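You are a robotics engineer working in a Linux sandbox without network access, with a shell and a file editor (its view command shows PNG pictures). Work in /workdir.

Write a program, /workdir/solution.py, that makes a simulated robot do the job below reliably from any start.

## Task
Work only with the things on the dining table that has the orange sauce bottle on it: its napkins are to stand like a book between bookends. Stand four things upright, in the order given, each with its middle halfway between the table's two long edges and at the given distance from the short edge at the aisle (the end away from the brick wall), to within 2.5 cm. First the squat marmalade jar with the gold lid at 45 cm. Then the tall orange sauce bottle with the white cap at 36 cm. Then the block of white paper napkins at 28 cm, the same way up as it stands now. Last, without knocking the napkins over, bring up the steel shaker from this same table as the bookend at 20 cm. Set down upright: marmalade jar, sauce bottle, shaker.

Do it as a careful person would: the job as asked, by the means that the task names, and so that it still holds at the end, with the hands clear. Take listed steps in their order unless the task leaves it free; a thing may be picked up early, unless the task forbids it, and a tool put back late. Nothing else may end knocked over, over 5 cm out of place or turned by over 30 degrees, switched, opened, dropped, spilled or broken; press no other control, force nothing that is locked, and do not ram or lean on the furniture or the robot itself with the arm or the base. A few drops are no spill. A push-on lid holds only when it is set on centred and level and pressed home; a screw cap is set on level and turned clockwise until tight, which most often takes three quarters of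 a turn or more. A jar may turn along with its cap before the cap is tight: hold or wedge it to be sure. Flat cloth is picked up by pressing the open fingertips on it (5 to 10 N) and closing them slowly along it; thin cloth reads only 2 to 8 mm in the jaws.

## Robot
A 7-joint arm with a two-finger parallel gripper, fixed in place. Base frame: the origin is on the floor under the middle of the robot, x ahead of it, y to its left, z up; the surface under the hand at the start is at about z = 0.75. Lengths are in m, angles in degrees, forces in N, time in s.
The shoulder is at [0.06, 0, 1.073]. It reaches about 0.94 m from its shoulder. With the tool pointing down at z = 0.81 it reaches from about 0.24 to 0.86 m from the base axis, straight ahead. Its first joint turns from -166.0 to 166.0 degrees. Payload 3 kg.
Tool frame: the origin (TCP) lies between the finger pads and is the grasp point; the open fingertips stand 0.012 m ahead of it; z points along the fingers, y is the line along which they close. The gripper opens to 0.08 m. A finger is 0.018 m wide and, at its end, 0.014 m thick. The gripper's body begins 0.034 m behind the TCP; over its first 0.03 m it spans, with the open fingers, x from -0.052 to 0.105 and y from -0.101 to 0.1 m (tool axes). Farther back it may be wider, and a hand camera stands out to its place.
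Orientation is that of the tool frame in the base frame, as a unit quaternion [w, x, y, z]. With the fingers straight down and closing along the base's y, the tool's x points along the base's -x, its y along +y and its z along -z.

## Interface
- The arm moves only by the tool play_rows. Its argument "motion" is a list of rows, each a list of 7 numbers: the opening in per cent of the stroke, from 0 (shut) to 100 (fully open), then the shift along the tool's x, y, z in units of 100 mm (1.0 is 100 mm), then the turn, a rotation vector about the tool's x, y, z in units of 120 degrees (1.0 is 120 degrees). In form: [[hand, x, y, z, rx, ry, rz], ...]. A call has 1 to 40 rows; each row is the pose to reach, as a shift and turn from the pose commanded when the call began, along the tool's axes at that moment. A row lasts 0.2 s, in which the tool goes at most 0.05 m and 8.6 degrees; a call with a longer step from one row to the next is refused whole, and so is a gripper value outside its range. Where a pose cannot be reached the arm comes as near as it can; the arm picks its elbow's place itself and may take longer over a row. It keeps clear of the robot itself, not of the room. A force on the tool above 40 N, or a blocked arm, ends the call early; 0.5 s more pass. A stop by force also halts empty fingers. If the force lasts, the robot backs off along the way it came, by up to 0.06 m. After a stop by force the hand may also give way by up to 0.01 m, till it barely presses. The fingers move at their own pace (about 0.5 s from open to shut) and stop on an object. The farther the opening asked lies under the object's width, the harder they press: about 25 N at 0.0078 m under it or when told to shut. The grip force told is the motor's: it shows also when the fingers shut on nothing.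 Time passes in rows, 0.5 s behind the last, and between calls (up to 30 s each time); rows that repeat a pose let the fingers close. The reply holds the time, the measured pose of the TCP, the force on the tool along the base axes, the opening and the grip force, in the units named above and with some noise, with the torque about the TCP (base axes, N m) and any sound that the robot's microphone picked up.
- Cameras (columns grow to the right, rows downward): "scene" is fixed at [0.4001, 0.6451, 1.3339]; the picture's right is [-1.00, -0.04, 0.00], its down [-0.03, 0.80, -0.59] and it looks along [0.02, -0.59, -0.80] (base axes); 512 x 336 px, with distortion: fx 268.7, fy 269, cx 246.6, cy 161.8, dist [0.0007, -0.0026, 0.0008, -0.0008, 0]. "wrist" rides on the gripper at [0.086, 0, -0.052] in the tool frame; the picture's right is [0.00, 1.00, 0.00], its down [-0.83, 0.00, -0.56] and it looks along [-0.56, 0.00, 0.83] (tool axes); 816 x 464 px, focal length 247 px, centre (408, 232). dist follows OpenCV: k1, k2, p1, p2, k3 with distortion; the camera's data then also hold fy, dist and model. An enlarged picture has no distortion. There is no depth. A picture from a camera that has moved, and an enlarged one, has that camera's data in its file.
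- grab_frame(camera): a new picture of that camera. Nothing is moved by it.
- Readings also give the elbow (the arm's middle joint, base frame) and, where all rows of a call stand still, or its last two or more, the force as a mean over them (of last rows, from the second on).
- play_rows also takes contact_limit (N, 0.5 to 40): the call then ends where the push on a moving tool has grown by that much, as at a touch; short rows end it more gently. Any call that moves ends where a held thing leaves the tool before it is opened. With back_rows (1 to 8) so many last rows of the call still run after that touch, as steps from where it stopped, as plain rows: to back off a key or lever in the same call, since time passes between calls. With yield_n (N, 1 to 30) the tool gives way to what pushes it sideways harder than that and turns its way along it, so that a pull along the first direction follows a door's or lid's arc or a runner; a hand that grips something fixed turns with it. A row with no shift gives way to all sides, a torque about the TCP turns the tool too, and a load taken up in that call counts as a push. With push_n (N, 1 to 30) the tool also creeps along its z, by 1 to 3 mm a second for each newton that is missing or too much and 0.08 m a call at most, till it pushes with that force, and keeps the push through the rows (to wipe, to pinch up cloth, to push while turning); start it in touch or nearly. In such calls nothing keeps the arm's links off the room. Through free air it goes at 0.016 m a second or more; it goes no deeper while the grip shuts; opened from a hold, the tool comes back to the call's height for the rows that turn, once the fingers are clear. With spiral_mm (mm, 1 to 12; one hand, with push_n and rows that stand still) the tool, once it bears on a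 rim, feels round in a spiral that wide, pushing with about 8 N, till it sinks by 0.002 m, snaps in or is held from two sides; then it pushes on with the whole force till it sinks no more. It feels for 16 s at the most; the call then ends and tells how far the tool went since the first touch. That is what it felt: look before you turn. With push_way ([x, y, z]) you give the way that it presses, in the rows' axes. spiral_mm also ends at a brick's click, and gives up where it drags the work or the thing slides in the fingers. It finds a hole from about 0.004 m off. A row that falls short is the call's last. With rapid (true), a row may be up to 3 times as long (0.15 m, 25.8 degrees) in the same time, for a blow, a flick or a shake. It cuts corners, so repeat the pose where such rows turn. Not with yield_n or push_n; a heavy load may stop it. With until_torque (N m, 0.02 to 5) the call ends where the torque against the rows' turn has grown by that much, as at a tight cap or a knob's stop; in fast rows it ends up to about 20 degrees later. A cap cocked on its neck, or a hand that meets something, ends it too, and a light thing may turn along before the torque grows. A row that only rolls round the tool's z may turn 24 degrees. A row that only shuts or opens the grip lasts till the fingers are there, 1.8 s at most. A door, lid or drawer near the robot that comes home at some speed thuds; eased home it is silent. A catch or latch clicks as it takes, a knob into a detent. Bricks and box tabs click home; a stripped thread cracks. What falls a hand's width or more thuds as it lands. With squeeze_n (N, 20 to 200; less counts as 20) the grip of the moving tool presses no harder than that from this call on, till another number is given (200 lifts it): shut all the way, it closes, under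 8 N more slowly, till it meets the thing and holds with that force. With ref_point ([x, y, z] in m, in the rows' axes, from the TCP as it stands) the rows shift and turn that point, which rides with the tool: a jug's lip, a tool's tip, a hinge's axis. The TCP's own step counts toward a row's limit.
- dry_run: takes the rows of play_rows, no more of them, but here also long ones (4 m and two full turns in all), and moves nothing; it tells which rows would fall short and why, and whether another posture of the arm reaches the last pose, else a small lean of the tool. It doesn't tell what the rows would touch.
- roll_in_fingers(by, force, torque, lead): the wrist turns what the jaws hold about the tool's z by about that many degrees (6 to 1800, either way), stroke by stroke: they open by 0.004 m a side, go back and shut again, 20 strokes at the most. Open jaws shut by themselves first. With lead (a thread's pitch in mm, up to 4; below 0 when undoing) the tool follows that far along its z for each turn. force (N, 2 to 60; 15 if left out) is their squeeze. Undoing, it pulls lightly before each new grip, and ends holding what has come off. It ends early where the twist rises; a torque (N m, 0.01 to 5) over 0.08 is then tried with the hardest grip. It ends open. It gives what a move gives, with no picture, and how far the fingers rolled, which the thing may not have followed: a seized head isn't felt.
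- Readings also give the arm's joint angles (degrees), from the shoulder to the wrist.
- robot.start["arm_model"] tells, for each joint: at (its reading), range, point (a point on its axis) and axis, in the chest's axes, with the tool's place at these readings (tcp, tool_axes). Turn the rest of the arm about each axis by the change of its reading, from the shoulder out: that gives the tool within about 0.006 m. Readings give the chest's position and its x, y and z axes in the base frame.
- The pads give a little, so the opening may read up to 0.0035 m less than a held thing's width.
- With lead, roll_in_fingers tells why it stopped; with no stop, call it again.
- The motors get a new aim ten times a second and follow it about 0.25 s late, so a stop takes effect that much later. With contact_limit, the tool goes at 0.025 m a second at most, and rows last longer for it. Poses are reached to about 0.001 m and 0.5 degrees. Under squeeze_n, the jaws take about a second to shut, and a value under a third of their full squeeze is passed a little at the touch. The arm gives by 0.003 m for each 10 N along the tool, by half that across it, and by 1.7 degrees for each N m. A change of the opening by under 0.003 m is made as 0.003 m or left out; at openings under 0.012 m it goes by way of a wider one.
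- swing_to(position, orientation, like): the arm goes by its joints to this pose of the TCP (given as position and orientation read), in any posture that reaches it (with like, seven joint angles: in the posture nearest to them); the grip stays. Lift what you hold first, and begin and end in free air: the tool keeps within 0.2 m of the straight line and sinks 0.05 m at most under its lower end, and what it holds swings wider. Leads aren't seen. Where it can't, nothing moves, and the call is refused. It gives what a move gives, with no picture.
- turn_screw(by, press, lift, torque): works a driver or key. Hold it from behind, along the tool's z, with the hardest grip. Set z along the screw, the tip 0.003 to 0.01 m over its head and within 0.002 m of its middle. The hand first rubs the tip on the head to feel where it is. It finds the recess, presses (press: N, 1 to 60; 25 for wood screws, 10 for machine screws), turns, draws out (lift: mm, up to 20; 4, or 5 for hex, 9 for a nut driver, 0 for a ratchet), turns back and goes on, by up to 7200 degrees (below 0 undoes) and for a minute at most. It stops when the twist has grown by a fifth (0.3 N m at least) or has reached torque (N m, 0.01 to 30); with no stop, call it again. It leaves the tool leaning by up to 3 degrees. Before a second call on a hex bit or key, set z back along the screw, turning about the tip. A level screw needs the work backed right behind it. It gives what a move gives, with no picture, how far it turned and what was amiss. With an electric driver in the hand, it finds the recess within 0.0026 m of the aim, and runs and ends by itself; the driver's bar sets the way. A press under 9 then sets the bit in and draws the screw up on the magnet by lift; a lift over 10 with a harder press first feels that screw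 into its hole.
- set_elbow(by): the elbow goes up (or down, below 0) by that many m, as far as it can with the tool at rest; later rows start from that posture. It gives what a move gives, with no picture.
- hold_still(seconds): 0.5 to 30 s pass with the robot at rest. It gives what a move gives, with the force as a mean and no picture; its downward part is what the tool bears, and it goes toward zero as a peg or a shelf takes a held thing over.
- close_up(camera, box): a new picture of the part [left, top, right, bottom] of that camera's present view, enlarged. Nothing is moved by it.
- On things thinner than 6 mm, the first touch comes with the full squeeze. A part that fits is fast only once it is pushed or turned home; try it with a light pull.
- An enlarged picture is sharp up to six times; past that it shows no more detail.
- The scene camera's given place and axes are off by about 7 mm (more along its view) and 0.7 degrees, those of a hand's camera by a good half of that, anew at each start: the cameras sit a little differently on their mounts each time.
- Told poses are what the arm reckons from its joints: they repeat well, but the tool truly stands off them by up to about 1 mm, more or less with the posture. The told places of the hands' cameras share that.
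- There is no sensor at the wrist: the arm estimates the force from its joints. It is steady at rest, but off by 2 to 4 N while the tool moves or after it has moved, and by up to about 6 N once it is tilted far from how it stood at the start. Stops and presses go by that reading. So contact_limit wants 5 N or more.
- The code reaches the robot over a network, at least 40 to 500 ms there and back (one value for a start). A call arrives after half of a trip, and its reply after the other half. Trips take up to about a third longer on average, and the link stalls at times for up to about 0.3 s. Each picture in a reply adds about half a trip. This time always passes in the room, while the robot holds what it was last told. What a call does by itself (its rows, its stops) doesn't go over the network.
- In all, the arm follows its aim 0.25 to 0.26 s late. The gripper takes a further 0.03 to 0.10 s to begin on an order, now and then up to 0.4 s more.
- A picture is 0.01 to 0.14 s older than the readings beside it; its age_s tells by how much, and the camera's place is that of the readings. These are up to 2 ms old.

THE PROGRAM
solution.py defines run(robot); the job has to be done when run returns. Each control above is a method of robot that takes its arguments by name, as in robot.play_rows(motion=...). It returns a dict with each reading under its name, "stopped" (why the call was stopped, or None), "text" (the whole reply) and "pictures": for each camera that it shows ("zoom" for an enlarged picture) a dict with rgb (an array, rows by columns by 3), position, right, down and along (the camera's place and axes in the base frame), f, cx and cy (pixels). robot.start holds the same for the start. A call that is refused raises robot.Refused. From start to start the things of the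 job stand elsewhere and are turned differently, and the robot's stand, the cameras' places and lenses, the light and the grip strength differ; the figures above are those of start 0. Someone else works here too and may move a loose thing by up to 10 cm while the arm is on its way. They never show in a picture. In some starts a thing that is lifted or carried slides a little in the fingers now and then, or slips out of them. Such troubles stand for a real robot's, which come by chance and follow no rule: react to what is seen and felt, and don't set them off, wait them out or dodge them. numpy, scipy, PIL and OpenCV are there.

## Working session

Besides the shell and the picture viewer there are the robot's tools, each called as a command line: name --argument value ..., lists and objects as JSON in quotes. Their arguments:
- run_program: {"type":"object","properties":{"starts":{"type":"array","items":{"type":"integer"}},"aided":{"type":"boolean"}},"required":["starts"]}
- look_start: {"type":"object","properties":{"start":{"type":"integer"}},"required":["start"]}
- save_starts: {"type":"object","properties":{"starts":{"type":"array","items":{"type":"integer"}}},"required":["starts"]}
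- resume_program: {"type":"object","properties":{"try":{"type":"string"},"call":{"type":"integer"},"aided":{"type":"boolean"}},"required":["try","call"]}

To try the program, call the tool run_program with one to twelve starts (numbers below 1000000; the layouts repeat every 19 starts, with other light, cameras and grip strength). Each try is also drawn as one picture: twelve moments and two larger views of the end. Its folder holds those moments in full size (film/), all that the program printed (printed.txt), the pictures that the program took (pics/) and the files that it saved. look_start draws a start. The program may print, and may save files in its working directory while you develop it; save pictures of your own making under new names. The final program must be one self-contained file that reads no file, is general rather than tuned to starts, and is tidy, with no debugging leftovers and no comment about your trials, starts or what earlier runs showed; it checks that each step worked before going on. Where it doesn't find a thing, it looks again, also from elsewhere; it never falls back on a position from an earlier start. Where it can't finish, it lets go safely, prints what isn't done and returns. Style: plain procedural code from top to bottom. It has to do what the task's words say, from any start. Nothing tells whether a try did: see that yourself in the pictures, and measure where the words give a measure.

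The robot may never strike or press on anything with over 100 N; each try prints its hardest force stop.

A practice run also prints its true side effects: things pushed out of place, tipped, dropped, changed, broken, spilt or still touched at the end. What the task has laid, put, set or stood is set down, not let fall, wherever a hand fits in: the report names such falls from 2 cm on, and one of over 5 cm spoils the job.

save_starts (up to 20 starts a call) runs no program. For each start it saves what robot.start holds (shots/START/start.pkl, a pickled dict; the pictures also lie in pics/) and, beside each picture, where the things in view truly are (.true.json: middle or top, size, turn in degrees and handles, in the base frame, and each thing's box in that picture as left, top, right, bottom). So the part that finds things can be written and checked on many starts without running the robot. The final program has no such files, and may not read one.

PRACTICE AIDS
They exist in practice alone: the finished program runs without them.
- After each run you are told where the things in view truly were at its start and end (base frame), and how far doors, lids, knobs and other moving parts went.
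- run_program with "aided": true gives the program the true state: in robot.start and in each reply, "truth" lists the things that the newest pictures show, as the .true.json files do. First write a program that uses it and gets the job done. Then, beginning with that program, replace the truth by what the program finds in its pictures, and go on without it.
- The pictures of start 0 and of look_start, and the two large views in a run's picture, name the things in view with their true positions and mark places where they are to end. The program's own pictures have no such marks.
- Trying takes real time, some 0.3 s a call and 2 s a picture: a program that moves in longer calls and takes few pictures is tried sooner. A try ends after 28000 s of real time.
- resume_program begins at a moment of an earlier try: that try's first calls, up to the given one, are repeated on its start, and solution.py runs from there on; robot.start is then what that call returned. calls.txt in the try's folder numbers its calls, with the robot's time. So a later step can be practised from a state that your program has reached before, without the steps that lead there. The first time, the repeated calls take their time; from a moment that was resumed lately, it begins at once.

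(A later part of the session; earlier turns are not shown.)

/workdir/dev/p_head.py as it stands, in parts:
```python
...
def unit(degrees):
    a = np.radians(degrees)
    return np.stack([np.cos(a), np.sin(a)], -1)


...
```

```bash
cd /workdir && ls runs; f(){ grep -v -E '^(time|position|orient|contact|wrist_t|grip|joint|elbow|chest)' $1/printed.txt | sed 's/; the commanded.*//; s/np.float64//g; s/the force on the tool//' | cut -c1-190; }; f runs/005_start0 | head -34; echo; f runs/*5_start1* 2>/dev/null | head -0; for d in runs/*_start5; do [ -f $d/printed.txt ] && f $d | grep -v -E '\* (napk|shak|end)[a-z ]* bottle' | head -64; done
```

```text
002_start5
003_start0
004_start13
005_start0
005_start1
005_start5
jar [ 0.291 -0.182] ((225.0), (-30.0), array([  0.72821825,   0.55821825, -13.        ])) 2.0s
  down     t=26 [   0.744    0.317    0.097 -117.923  -29.95 ] F [0.3, 0.0, -1.7] T [0.2, -0.04, 0.04] w 0.0802 0.0  
  shut     t=28 [   0.744    0.317    0.097 -117.923  -29.95 ] F [0.3, -0.1, -1.8] T [0.21, -0.02, 0.05] w 0.0604 24.7  
  lift     t=30 [   0.744    0.317    0.127 -118.033  -30.06 ] F [-0.2, -0.3, -6.5] T [0.16, -0.03, 0.04] w 0.0604 24.7  
  carry    t=35 [   0.729    0.558    0.126 -148.018  -30.141] F [0.0, -1.4, -6.7] T [0.27, -0.07, 0.11] w 0.0604 24.5  
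   * jar carried jar [0.729, 0.557, 0.83] yaw -14.0 tilt 1 [0.778, 0.882]
  put      t=39 [   0.728    0.559    0.098 -147.987  -29.954] F [-0.2, 0.2, -3.8] T [0.18, 0.0, 0.02] w 0.0604 25.1 stopped in row 18:  changed by as much as was asked
bottle [ 0.121 -0.015] ((90.0), (-15.0), array([  0.66457864,   0.49457864, 135.        ])) 0.5s
  down     t=57 [   0.506    0.315    0.186 -134.943  -14.788] F [-0.4, 0.1, -0.6] T [0.1, -0.06, 0.04] w 0.0794 0.0  
  shut     t=59 [   0.506    0.315    0.186 -135.36   -14.977] F [-0.7, -1.1, -0.4] T [0.21, -0.05, 0.03] w 0.0395 24.6  
  lift     t=62 [   0.506    0.315    0.216 -134.803  -15.018] F [-0.3, 0.6, -7.6] T [0.03, 0.09, -0.02] w 0.0391 25.3  
  carry    t=68 [   0.664    0.494    0.217 -134.889  -15.204] F [0.0, -0.4, -8.2] T [0.21, -0.03, 0.12] w 0.0391 24.9  
   * bottle carried bottle [0.663, 0.494, 0.852] yaw 136.0 tilt 1 [0.754, 0.95]
  put      t=70 [   0.664    0.494    0.213 -134.909  -15.265] F [0.5, -0.7, -7.2] T [0.23, 0.02, 0.08] w 0.0391 25.1 stopped in row 6:  changed by as much as was asked
napkins [0.213 0.125] ((180.0), (40.0), array([  0.6080101,   0.4380101, -45.       ])) 0.3s
  down     t=87 [  0.433   0.519   0.107 -44.916  39.747] F [-1.0, 0.4, -1.2] T [-0.03, -0.18, -0.15] w 0.0802 0.0  
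  shut     t=89 [  0.432   0.519   0.107 -44.962  40.023] F [0.1, 0.5, -1.2] T [-0.04, -0.08, -0.13] w 0.0323 24.2  
  lift     t=91 [  0.432   0.519   0.137 -44.962  40.023] F [-0.1, 0.7, -3.5] T [-0.19, -0.06, -0.26] w 0.0323 23.3  
  carry    t=101 [  0.648   0.398   0.137 134.689  40.153] F [-0.3, -1.0, -2.0] T [0.22, 0.11, -0.14] w 0.0312 25.0  
   * napkins carried napkins [0.629, 0.418, 0.813] yaw -45.0 tilt 0 [0.75, 0.875]
  put      t=103 [  0.648   0.398   0.136 134.803  40.267] F [-0.2, 0.1, -1.2] T [0.08, 0.2, -0.06] w 0.0312 24.8 stopped in row 5:  changed by as much as was asked
napkins [ 0.281 -0.029] ((180.0), (40.0), array([  0.6080101,   0.4380101, -45.       ])) 0.3s
  down     t=120 [  0.669   0.378   0.107 134.757  39.736] F [0.0, -1.4, 0.8] T [0.19, 0.06, -0.03] w 0.0802 0.1  
  shut     t=122 [  0.669   0.378   0.107 134.706  39.678] F [0.3, -1.7, 2.4] T [0.08, 0.03, -0.02] w 0.0319 24.7  
  lift     t=124 [  0.669   0.379   0.137 134.706  39.678] F [-0.7, -0.4, -2.2] T [0.14, 0.04, -0.16] w 0.0319 24.7  
  carry    t=126 [  0.647   0.398   0.137 135.194  40.335] F [-0.2, -0.2, -2.0] T [0.01, 0.04, -0.1] w 0.0319 25.4  
   * napkins carried napkins [0.606, 0.439, 0.843] yaw -45.0 tilt 1 [0.78, 0.905]
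  put      t=130 [  0.648   0.399   0.107 135.231  40.294] F [0.5, -0.5, -0.1] T [0.01, 0.14, 0.06] w 0.0319 25.0 stopped in row 17:  changed by as much as was asked
shaker [0.06 0.24] ((180.0), (0.0), array([ 0.55144156,  0.38144156, 45.        ])) 1.2s
  down     t=150 [   0.284    0.452    0.112 -134.972    0.044] F [-0.6, 0.6, -2.1] T [-0.01, 0.04, -0.13] w 0.0802 0.0  
  shut     t=151 [   0.283    0.452    0.112 -134.972   -0.256] F [-1.4, -1.2, -1.7] T [0.16, -0.04, -0.06] w 0.0635 24.8  
  lift     t=153 [   0.283    0.451    0.141 -134.971   -0.299] F [0.6, 0.3, -3.7] T [-0.08, 0.11, 0.07] w 0.0631 25.0  
  carry    t=158 [   0.551    0.381    0.141 -135.482    0.193] F [-0.2, 1.0, -4.1] T [-0.17, 0.05, -0.08] w 0.0631 24.4  
   * shaker carried shaker [0.551, 0.38, 0.842] yaw 47.0 tilt 1 [0.776, 0.907]

jar [ 0.244 -0.049] ((315.0), (30.0), array([ 0.91, -0.12, 32.  ])) 2.1s
  down     t=28 [  0.704  -0.169   0.097 -58.131  30.003] F [0.3, 0.9, 1.2] T [-0.11, 0.19, -0.09] w 0.0802 0.2  
  shut     t=29 [  0.704  -0.169   0.097 -58.131  30.003] F [0.5, 1.0, 1.2] T [-0.11, 0.26, -0.17] w 0.0604 44.1  
  lift     t=32 [  0.704  -0.168   0.127 -57.653  30.081] F [0.8, -0.1, 1.4] T [-0.04, 0.19, -0.13] w 0.0 34.1 stopped in row 8: the held thing left the tool
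stopped in row 8: the held thing left the tool
jar [ 0.243 -0.049] ((315.0), (30.0), array([ 0.91, -0.12,  5.  ])) 1.6s
  down     t=52 [  0.703  -0.169   0.096 -55.068  29.749] F [-0.2, -0.1, 2.0] T [-0.14, 0.14, -0.03] w 0.0802 0.1  
  shut     t=53 [  0.703  -0.169   0.096 -55.068  29.749] F [-0.2, -0.4, 2.5] T [-0.06, 0.13, 0.01] w 0.0604 43.8  
  lift     t=56 [  0.703  -0.169   0.127 -54.937  30.028] F [-0.3, 0.2, -4.1] T [-0.01, -0.05, -0.25] w 0.0604 43.6  
  carry    t=60 [  0.91   -0.12    0.128 -40.031  30.141] F [-0.7, -0.6, -3.7] T [-0.04, -0.01, -0.06] w 0.0604 45.0  
   * jar carried jar [0.91, -0.12, 0.833] yaw 5.0 tilt 0 [0.781, 0.885]
  put      t=65 [  0.91   -0.12    0.097 -40.183  29.96 ] F [0.7, -1.1, -0.8] T [-0.01, 0.08, 0.09] w 0.0604 43.4 stopped in row 19:  changed by as much as was asked
bottle [ 0.101 -0.186] ((90.0), (-15.0), array([ 0.82, -0.12, 90.  ])) 0.4s
  down     t=84 [   0.561   -0.306    0.186 -179.931  -14.932] F [2.4, -0.1, 0.5] T [-0.09, 0.25, 0.15] w 0.0794 0.1  
  shut     t=86 [   0.561   -0.306    0.186 -179.931  -14.932] F [1.9, -0.3, 2.0] T [-0.1, 0.45, 0.12] w 0.0395 44.0  
  lift     t=88 [   0.562   -0.306    0.216 -179.956  -14.591] F [0.5, -0.3, -6.5] T [-0.02, 0.09, -0.27] w 0.0395 43.9  
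  carry    t=91 [  0.652  -0.243   0.225 179.875 -15.629] F [0.0, -1.4, -0.3] T [-0.02, -0.08, 0.03] w 0.0 33.8 stopped in row 9: the held thing left the tool
   * bottle carried bottle [0.693, -0.292, 0.835] yaw 87.0 tilt 47 [0.741, 0.93]
stopped in row 9: the held thing left the tool
   * bottle put bottle [0.738, -0.306, 0.779] yaw 70.0 tilt 90 [0.742, 0.816]
   * bottle open bottle [0.739, -0.306, 0.776] yaw 68.0 tilt 90 [0.748, 0.804]
   * bottle left bottle [0.739, -0.306, 0.776] yaw 68.0 tilt 90 [0.748, 0.804]
   * bottle risen bottle [0.739, -0.306, 0.776] yaw 68.0 tilt 90 [0.748, 0.804]
bottle [ 0.279 -0.186] ((90.0), (-15.0), array([ 0.82, -0.12, 90.  ])) 0.4s
   * bottle above bottle [0.739, -0.306, 0.776] yaw 68.0 tilt 90 [0.748, 0.804]
   * bottle hover bottle [0.739, -0.306, 0.776] yaw 68.0 tilt 90 [0.748, 0.804]
  down     t=109 [  0.739  -0.306   0.186 158.127 -15.106] F [-0.4, -0.6, 0.7] T [0.01, 0.07, 0.14] w 0.0798 0.1  
   * bottle around bottle [0.739, -0.306, 0.776] yaw 68.0 tilt 90 [0.748, 0.804]
  shut     t=111 [  0.74   -0.306   0.186 157.533 -15.128] F [-0.2, -0.2, 0.5] T [-0.21, 0.14, 0.0] w 0.0 30.5  
  lift     t=113 [  0.739  -0.306   0.216 158.155 -14.735] F [0.9, -0.3, -0.4] T [-0.01, 0.12, -0.12] w 0.0 30.3  
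   * bottle lifted bottle [0.739, -0.306, 0.776] yaw 68.0 tilt 90 [0.748, 0.804]
  carry    t=118 [   0.82    -0.12     0.216 -179.886  -14.932] F [0.5, -0.4, 0.6] T [-0.09, -0.09, -0.13] w 0.0 30.5  
   * bottle carried bottle [0.739, -0.306, 0.776] yaw 68.0 tilt 90 [0.748, 0.804]
  put      t=122 [   0.82    -0.12     0.182 -179.886  -14.932] F [0.2, -0.1, 0.7] T [-0.06, 0.1, 0.11] w 0.0 30.7  
   * bottle put bottle [0.739, -0.306, 0.776] yaw 68.0 tilt 90 [0.748, 0.804]
   * bottle open bottle [0.739, -0.306, 0.776] yaw 68.0 tilt 90 [0.748, 0.804]
   * bottle left bottle [0.739, -0.306, 0.776] yaw 68.0 tilt 90 [0.748, 0.804]
   * bottle risen bottle [0.739, -0.306, 0.776] yaw 68.0 tilt 90 [0.748, 0.804]
bottle [ 0.279 -0.186] ((90.0), (-15.0), array([ 0.82, -0.12, 90.  ])) 0.5s
   * bottle above bottle [0.739, -0.306, 0.776] yaw 68.0 tilt 90 [0.748, 0.804]
   * bottle hover bottle [0.739, -0.306, 0.776] yaw 68.0 tilt 90 [0.748, 0.804]
  down     t=140 [  0.74   -0.306   0.186 158.133 -15.329] F [1.1, -1.0, 0.6] T [0.12, 0.03, 0.16] w 0.0798 0.1  
   * bottle around bottle [0.739, -0.306, 0.776] yaw 68.0 tilt 90 [0.748, 0.804]
  shut     t=142 [  0.74   -0.306   0.186 158.133 -15.329] F [1.1, -1.0, 0.6] T [0.13, 0.04, 0.16] w 0.0 33.7  
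  lift     t=144 [  0.739  -0.306   0.216 157.564 -14.869] F [1.1, 0.3, -1.1] T [-0.18, 0.04, -0.21] w 0.0 34.4  
   * bottle lifted bottle [0.739, -0.306, 0.776] yaw 68.0 tilt 90 [0.748, 0.804]
  carry    t=148 [   0.819   -0.119    0.216 -179.788  -15.06 ] F [0.2, -1.0, -0.6] T [-0.07, -0.12, -0.02] w 0.0 34.3  
   * bottle carried bottle [0.739, -0.306, 0.776] yaw 68.0 tilt 90 [0.748, 0.804]
  put      t=153 [   0.82    -0.12     0.182 -179.788  -15.06 ] F [1.1, -0.7, 0.3] T [0.06, 0.13, 0.01] w 0.0 33.9  
   * bottle put bottle [0.739, -0.306, 0.776] yaw 68.0 tilt 90 [0.748, 0.804]
   * bottle open bottle [0.739, -0.306, 0.776] yaw 68.0 tilt 90 [0.748, 0.804]
   * bottle left bottle [0.739, -0.306, 0.776] yaw 68.0 tilt 90 [0.748, 0.804]
   * bottle risen bottle [0.739, -0.306, 0.776] yaw 68.0 tilt 90 [0.748, 0.804]
bottle [ 0.279 -0.186] ((90.0), (-15.0), array([ 0.82, -0.12, 90.  ])) 0.4s
   * bottle above bottle [0.739, -0.306, 0.776] yaw 68.0 tilt 90 [0.748, 0.804]
   * bottle hover bottle [0.739, -0.306, 0.776] yaw 68.0 tilt 90 [0.748, 0.804]
  down     t=172 [  0.739  -0.306   0.186 158.063 -15.15 ] F [1.1, 0.1, 1.0] T [0.05, 0.09, -0.04] w 0.0798 0.0  
   * bottle around bottle [0.739, -0.306, 0.776] yaw 68.0 tilt 90 [0.748, 0.804]
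  shut     t=174 [  0.739  -0.306   0.186 158.063 -15.15 ] F [1.1, 0.1, 1.0] T [0.06, 0.09, -0.05] w 0.0 32.7  
  lift     t=176 [  0.739  -0.305   0.216 158.113 -15.128] F [-0.3, -0.9, -0.4] T [0.06, 0.02, -0.2] w 0.0 32.5  
   * bottle lifted bottle [0.739, -0.306, 0.776] yaw 68.0 tilt 90 [0.748, 0.804]
  carry    t=180 [  0.82   -0.12    0.215 179.589 -14.703] F [0.4, -1.9, -1.5] T [0.1, -0.21, 0.03] w 0.0 32.8  
   * bottle carried bottle [0.739, -0.306, 0.776] yaw 68.0 tilt 90 [0.748, 0.804]
  put      t=185 [   0.821   -0.12     0.182 -179.916  -14.932] F [1.7, -0.9, 0.5] T [-0.06, 0.24, 0.17] w 0.0 32.1  
```

```bash
cd /workdir; f(){ grep -v -E '^(time|position|orient|contact|wrist_t|grip|joint|elbow|chest|stopped|stops)' $1/printed.txt | sed 's/; the commanded.*//; s/np.float64//g; s/the force on the tool//; s/ T \[[^]]*\]//; s/  */ /g; s/changed by as much as was asked/touch/' | cut -c1-170; }; f runs/005_start1 | head -32; echo;  f runs/005_start5 | grep -v -E '\* (napk|shak|end)[a-z ]* bottle' | sed -n '/^napkins \[/,$p' | head -24
```

```text
jar [ 0.316 -0.183] ((75.0), (30.0), array([ 0.65821825, 0.55821825, -84. ])) 2.0s
 down t=26 [ 0.693 0.334 0.096 -84.057 30.054] F [1.6, 0.2, 0.4] w 0.0801 0.0 
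 shut t=28 [ 0.693 0.334 0.097 -84.062 29.703] F [2.0, 0.4, 2.0] w 0.0603 26.7 
 lift t=29 [ 0.693 0.334 0.127 -83.997 30.148] F [1.4, 0.1, 1.7] w 0.0182 0.1 stopped in row 7: the held thing left the tool
jar [ 0.314 -0.182] ((90.0), (40.0), array([ 0.65821825, 0.55821825, -101. ])) 1.6s
 down t=48 [ 0.691 0.333 0.097 -70.909 40.027] F [0.4, 0.0, 1.2] w 0.0796 0.1 
 shut t=50 [ 0.691 0.333 0.098 -70.847 39.995] F [0.5, 0.2, 1.1] w 0.0611 27.1 
 lift t=52 [ 0.691 0.333 0.127 -70.909 40.027] F [1.8, -0.8, -4.0] w 0.0611 26.8 
 carry t=57 [ 0.659 0.558 0.127 -11.117 39.854] F [1.1, 0.2, -4.5] w 0.0611 26.5 
 * jar carried jar [0.658, 0.559, 0.831] yaw -101.0 tilt 0 [0.779, 0.882]
 put t=61 [ 0.658 0.559 0.098 -11.065 39.916] F [0.3, -0.5, -0.9] w 0.0611 27.1 stopped in row 18: touch
bottle [ 0.201 -0.202] ((90.0), (0.0), array([ 0.59457864, 0.49457864, 135. ])) 0.4s
 down t=80 [ 0.626 0.239 0.186 -134.972 0.088] F [1.0, 0.5, 0.4] w 0.0801 0.0 
 shut t=82 [ 0.626 0.239 0.186 -134.972 0.088] F [1.5, -0.1, 0.5] w 0.0395 26.9 
 lift t=84 [ 0.624 0.239 0.216 -134.972 -0.317] F [0.8, 0.0, -5.7] w 0.0395 26.9 
 carry t=89 [ 0.595 0.495 0.216 -134.973 0.379] F [1.4, -0.9, -5.4] w 0.0395 26.9 
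 * bottle carried bottle [0.593, 0.494, 0.877] yaw 135.0 tilt 1 [0.779, 0.975]
 put t=93 [ 0.595 0.494 0.186 -134.972 -0.106] F [1.0, 0.7, -3.8] w 0.0395 26.6 stopped in row 19: touch
napkins [0.24 0.2 ] ((0.0), (40.0), array([ 0.5380101, 0.4380101, 135. ])) 0.3s
 down t=112 [ 0.408 0.511 0.108 134.986 39.965] F [1.0, 0.3, -0.4] w 0.0796 0.0 
 shut t=113 [ 0.408 0.511 0.107 135.045 39.454] F [0.8, 1.0, 2.4] w 0.0317 27.0 
 lift t=115 [ 0.407 0.511 0.137 134.939 40.241] F [0.0, 0.5, -2.3] w 0.0317 27.0 
 carry t=120 [ 0.578 0.399 0.136 135.028 40.162] F [0.1, 0.5, -0.7] w 0.0317 27.0 
 * napkins carried napkins [0.537, 0.44, 0.841] yaw 135.0 tilt 1 [0.778, 0.904]
 put t=124 [ 0.578 0.398 0.108 134.986 39.965] F [-0.5, 0.6, -0.1] w 0.0317 26.8 stopped in row 17: touch
shaker [0.06 0.241] ((180.0), (0.0), array([ 0.48144156, 0.38144156, 45. ])) 1.3s
 down t=144 [ 0.212 0.453 0.11 -135.078 0.15 ] F [1.0, -0.9, -0.2] w 0.0798 0.1 
 shut t=146 [ 0.212 0.453 0.111 -135.078 0.106] F [1.3, -1.0, 0.0] w 0.0632 27.1 
 lift t=148 [ 0.212 0.453 0.141 -134.972 -0.036] F [0.9, 0.6, -1.7] w 0.0611 27.0 
 carry t=152 [ 0.386 0.407 0.143 -134.972 0.062] F [-1.3, 0.5, 4.0] w 0.0 20.2 stopped in row 15: the held thing left the tool
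 * shaker carried shaker [0.376, 0.409, 0.815] yaw 40.0 tilt 1 [0.75, 0.881]
 * shaker open shaker [0.369, 0.415, 0.819] yaw 40.0 tilt 8 [0.749, 0.889]

napkins [0.239 0.137] ((180.0), (40.0), array([ 0.74, -0.12, 90. ])) 0.2s
 down t=204 [ 0.698 0.073 0.107 -89.979 39.869] F [-0.4, -0.4, 3.4] w 0.0798 0.0 
 shut t=205 [ 0.699 0.073 0.107 -90.387 39.766] F [-0.5, -1.2, 2.7] w 0.0312 44.0 
 lift t=207 [ 0.699 0.073 0.137 -89.779 40.125] F [-0.6, 0.9, 0.7] w 0.0312 44.0 
 carry t=211 [ 0.74 -0.064 0.138 -89.764 40.278] F [-0.1, 1.8, 1.7] w 0.03 43.8 
 * napkins carried napkins [0.74, -0.103, 0.812] yaw 90.0 tilt 0 [0.75, 0.874]
 put t=213 [ 0.74 -0.064 0.138 -89.764 40.278] F [-0.2, 1.6, 1.9] w 0.03 44.2 stopped in row 4: touch
napkins [0.279 0.017] ((180.0), (40.0), array([ 0.74, -0.12, 90. ])) 0.2s
 down t=230 [ 0.739 -0.047 0.107 -89.931 40.125] F [-0.2, 0.6, 1.4] w 0.0802 0.2 
 shut t=232 [ 0.739 -0.047 0.108 -89.876 40.125] F [0.0, 0.3, 2.7] w 0.0312 44.2 
 lift t=234 [ 0.739 -0.047 0.136 -89.848 40.049] F [-0.7, -1.2, 0.9] w 0.0312 44.1 
 carry t=236 [ 0.74 -0.064 0.137 -89.848 40.049] F [-0.6, 0.6, 1.0] w 0.0312 44.4 
 * napkins carried napkins [0.74, -0.121, 0.841] yaw 90.0 tilt 0 [0.779, 0.903]
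 put t=241 [ 0.741 -0.064 0.108 -90.436 40.022] F [-0.4, 0.4, 1.9] w 0.0312 44.0 stopped in row 18: touch
shaker [0.06 0.24] ((180.0), (0.0), array([ 0.66, -0.12, 0. ])) 1.3s
 down t=262 [ 0.52 0.121 0.111 179.886 -0.344] F [-1.2, -0.9, 0.9] w 0.0802 0.0 
 shut t=264 [ 0.52 0.121 0.111 179.886 -0.343] F [-1.4, -1.3, 0.7] w 0.0631 44.4 
 lift t=266 [ 0.52 0.12 0.141 179.885 0.344] F [0.0, -0.6, -4.1] w 0.0631 43.7 
 carry t=268 [ 0.559 0.054 0.142 -179.885 -0. ] F [0.3, 0.8, 0.7] w 0.0589 0.0 stopped in row 8: passed its limit at 40 N (the readings are from after the stop)
 * shaker carried shaker [0.556, 0.057, 0.815] yaw 17.0 tilt 0 [0.75, 0.88]
shaker [0.096 0.177] ((165.0), (0.0), array([ 0.66, -0.12, 17. ])) 1.3s
 down t=287 [ 0.556 0.057 0.111 -178.052 0.12 ] F [-0.6, 0.1, 0.9] w 0.0802 0.2 
 shut t=289 [ 0.556 0.057 0.111 -178.052 0.12 ] F [-0.6, -0.4, 1.4] w 0.0631 44.0 
 lift t=291 [ 0.556 0.057 0.141 -178.168 0.338] F [0.8, -0.6, -3.8] w 0.0631 43.9 
```

View /workdir/runs/005_start5/film.png

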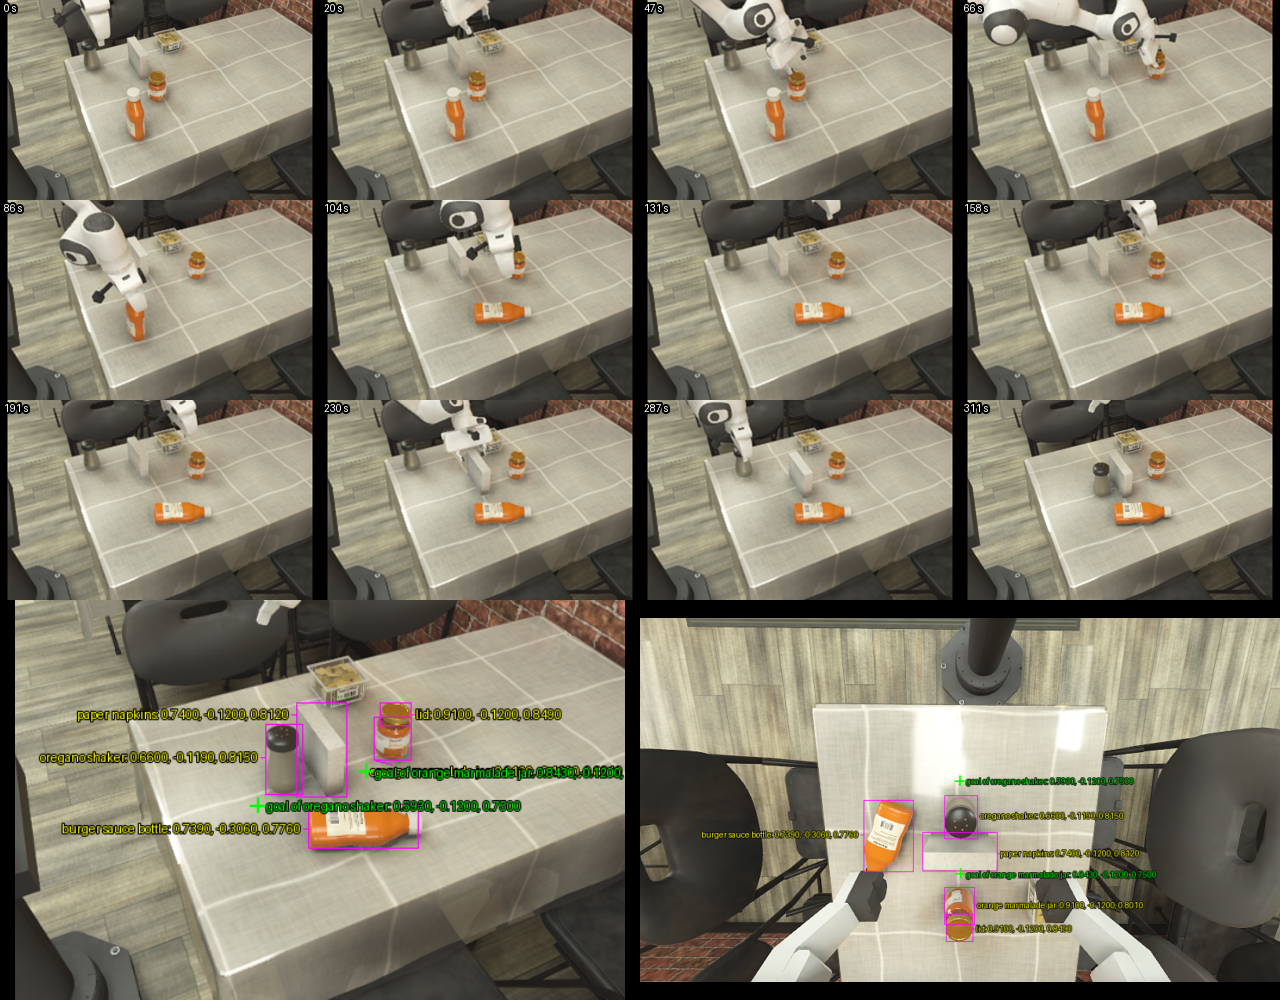

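```bash
cd /workdir && cat > /tmp/ortho.py <<'E'
import pickle,numpy as np,cv2,sys
exec(open('/workdir/dev/p_head.py').read())
out=[]
for run,idx in (('005_start5',3),('005_start0',5),('005_start1',0)):
    L=pickle.load(open(f'runs/{run}/log.pkl','rb'))
    tb=[t for l in L for t in l[3] if t['name']=='second dining table'][0]
    tag,st,cam,truth=L[idx]
    k=500; A,B=np.meshgrid(np.arange(-0.75,0.75,1/k),np.arange(0.45,-0.45,-1/k))
    xy=np.array(tb['top'][:2])+A[...,None]*unit(tb['yaw'])+B[...,None]*unit(tb['yaw']+90)
    P=np.dstack([xy,np.full(A.shape,0.75)])-cam['position']
    u=cam['cx']+cam['f']*(P@cam['right'])/(P@cam['along']); v=cam['cy']+cam['f']*(P@cam['down'])/(P@cam['along'])
    im=cv2.remap(cam['rgb'][:,:,::-1].copy(),u.astype('f'),v.astype('f'),cv2.INTER_LINEAR)
    for a in (-0.627,0.627): 
        for b in np.arange(-0.4,0.41,0.05): cv2.circle(im,(int((a+0.75)*k),int((0.45-b)*k)),1,(0,0,255),-1)
    for b in (-0.35,0.35): 
        for a in np.arange(-0.7,0.71,0.05): cv2.circle(im,(int((a+0.75)*k),int((0.45-b)*k)),1,(0,0,255),-1)
    out.append(im)
out.append(0*out[0])
cv2.imwrite('dev/v.png',np.vstack([np.hstack(out[:2]),np.hstack(out[2:])]))
E
python3 /tmp/ortho.py
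```

```text
(no output)
```

View /workdir/dev/v.png

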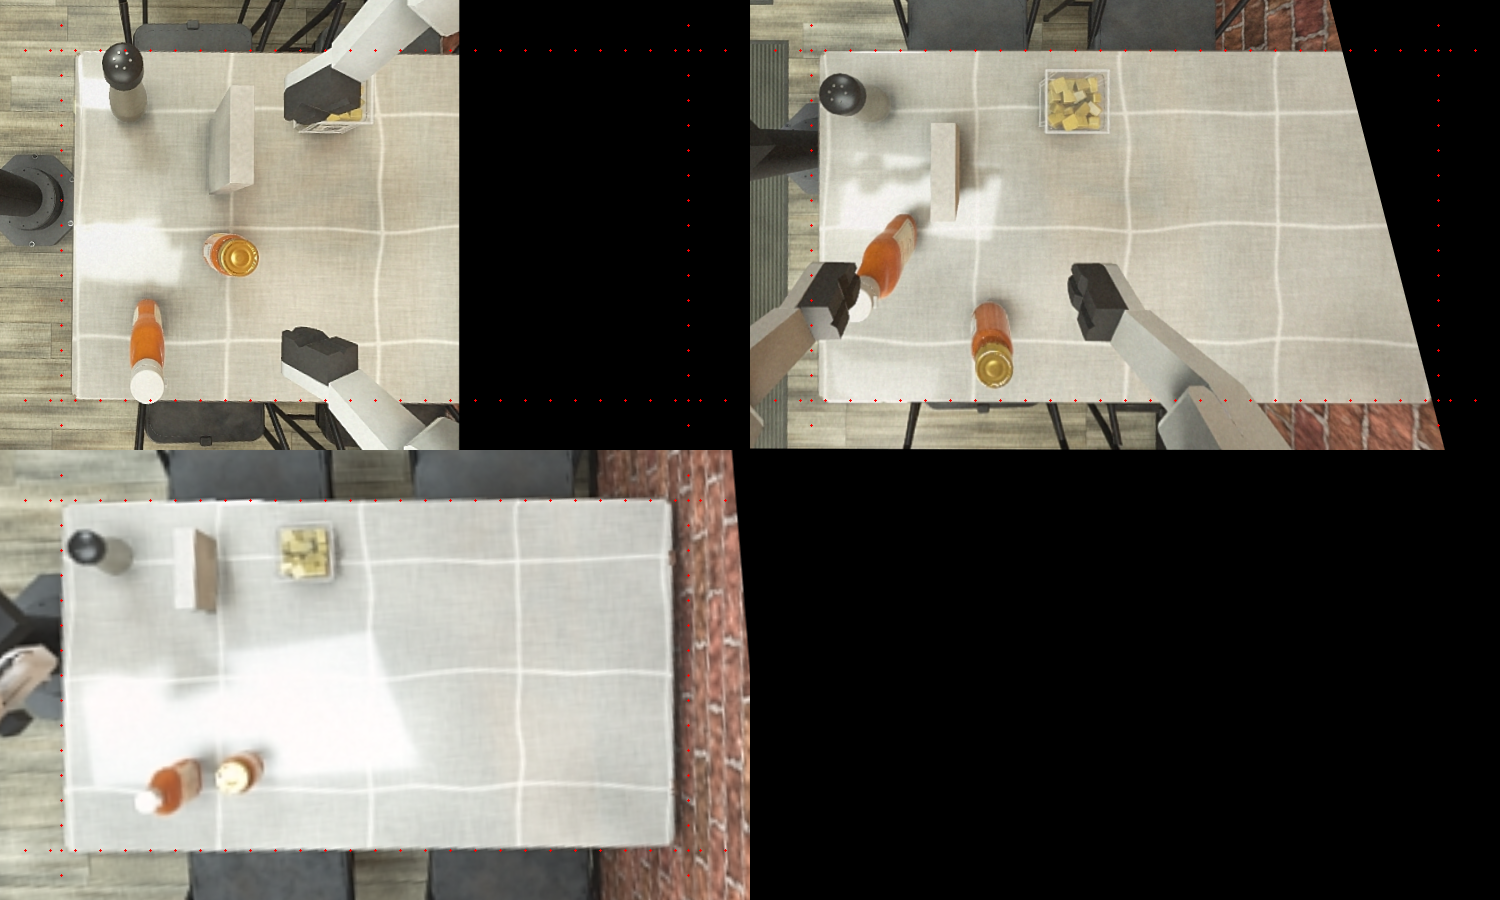

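```bash
cd /workdir && cat > /tmp/near.py <<'E'
import pickle,numpy as np,cv2
L=pickle.load(open('runs/005_start0/log.pkl','rb'))
ims=[]
for n in ('jar','bottle','napkins','shaker'):
    row=[]
    for k in ('hover','around','carried'):
        cam=[l for l in L if l[0]==n+' '+k][0][2]
        row.append(cv2.resize(cam['rgb'][:,:,::-1],None,fx=0.6,fy=0.6,interpolation=cv2.INTER_AREA))
    ims.append(np.hstack(row))
cv2.imwrite('dev/v.png',np.vstack(ims))
s=pickle.load(open('shots/5/start.pkl','rb')); cam=s['pictures']['wrist']
print(cam['position'])
im=cam['rgb'][:,:,::-1].copy()
k=3; crop=cv2.resize(im[20:90,150:440],None,fx=k+2,fy=k+2,interpolation=cv2.INTER_CUBIC)
for x,z,c in ((0.41,0.75,(0,0,255)),(0.41,0.55,(255,0,0)),(0.393,0.55,(0,200,0))):
    for y in np.arange(-0.47,0.2,0.03):
        P=np.array([x,y,z])-cam['position']; u=cam['cx']+cam['f']*(P@cam['right'])/(P@cam['along']); v=cam['cy']+cam['f']*(P@cam['down'])/(P@cam['along'])
        cv2.circle(crop,(int((u-150)*5),int((v-20)*5)),2,c,-1)
cv2.imwrite('dev/v2.png',crop)
E
python3 /tmp/near.py
```

```text
[ 0.4223 -0.1505  1.1356]
```

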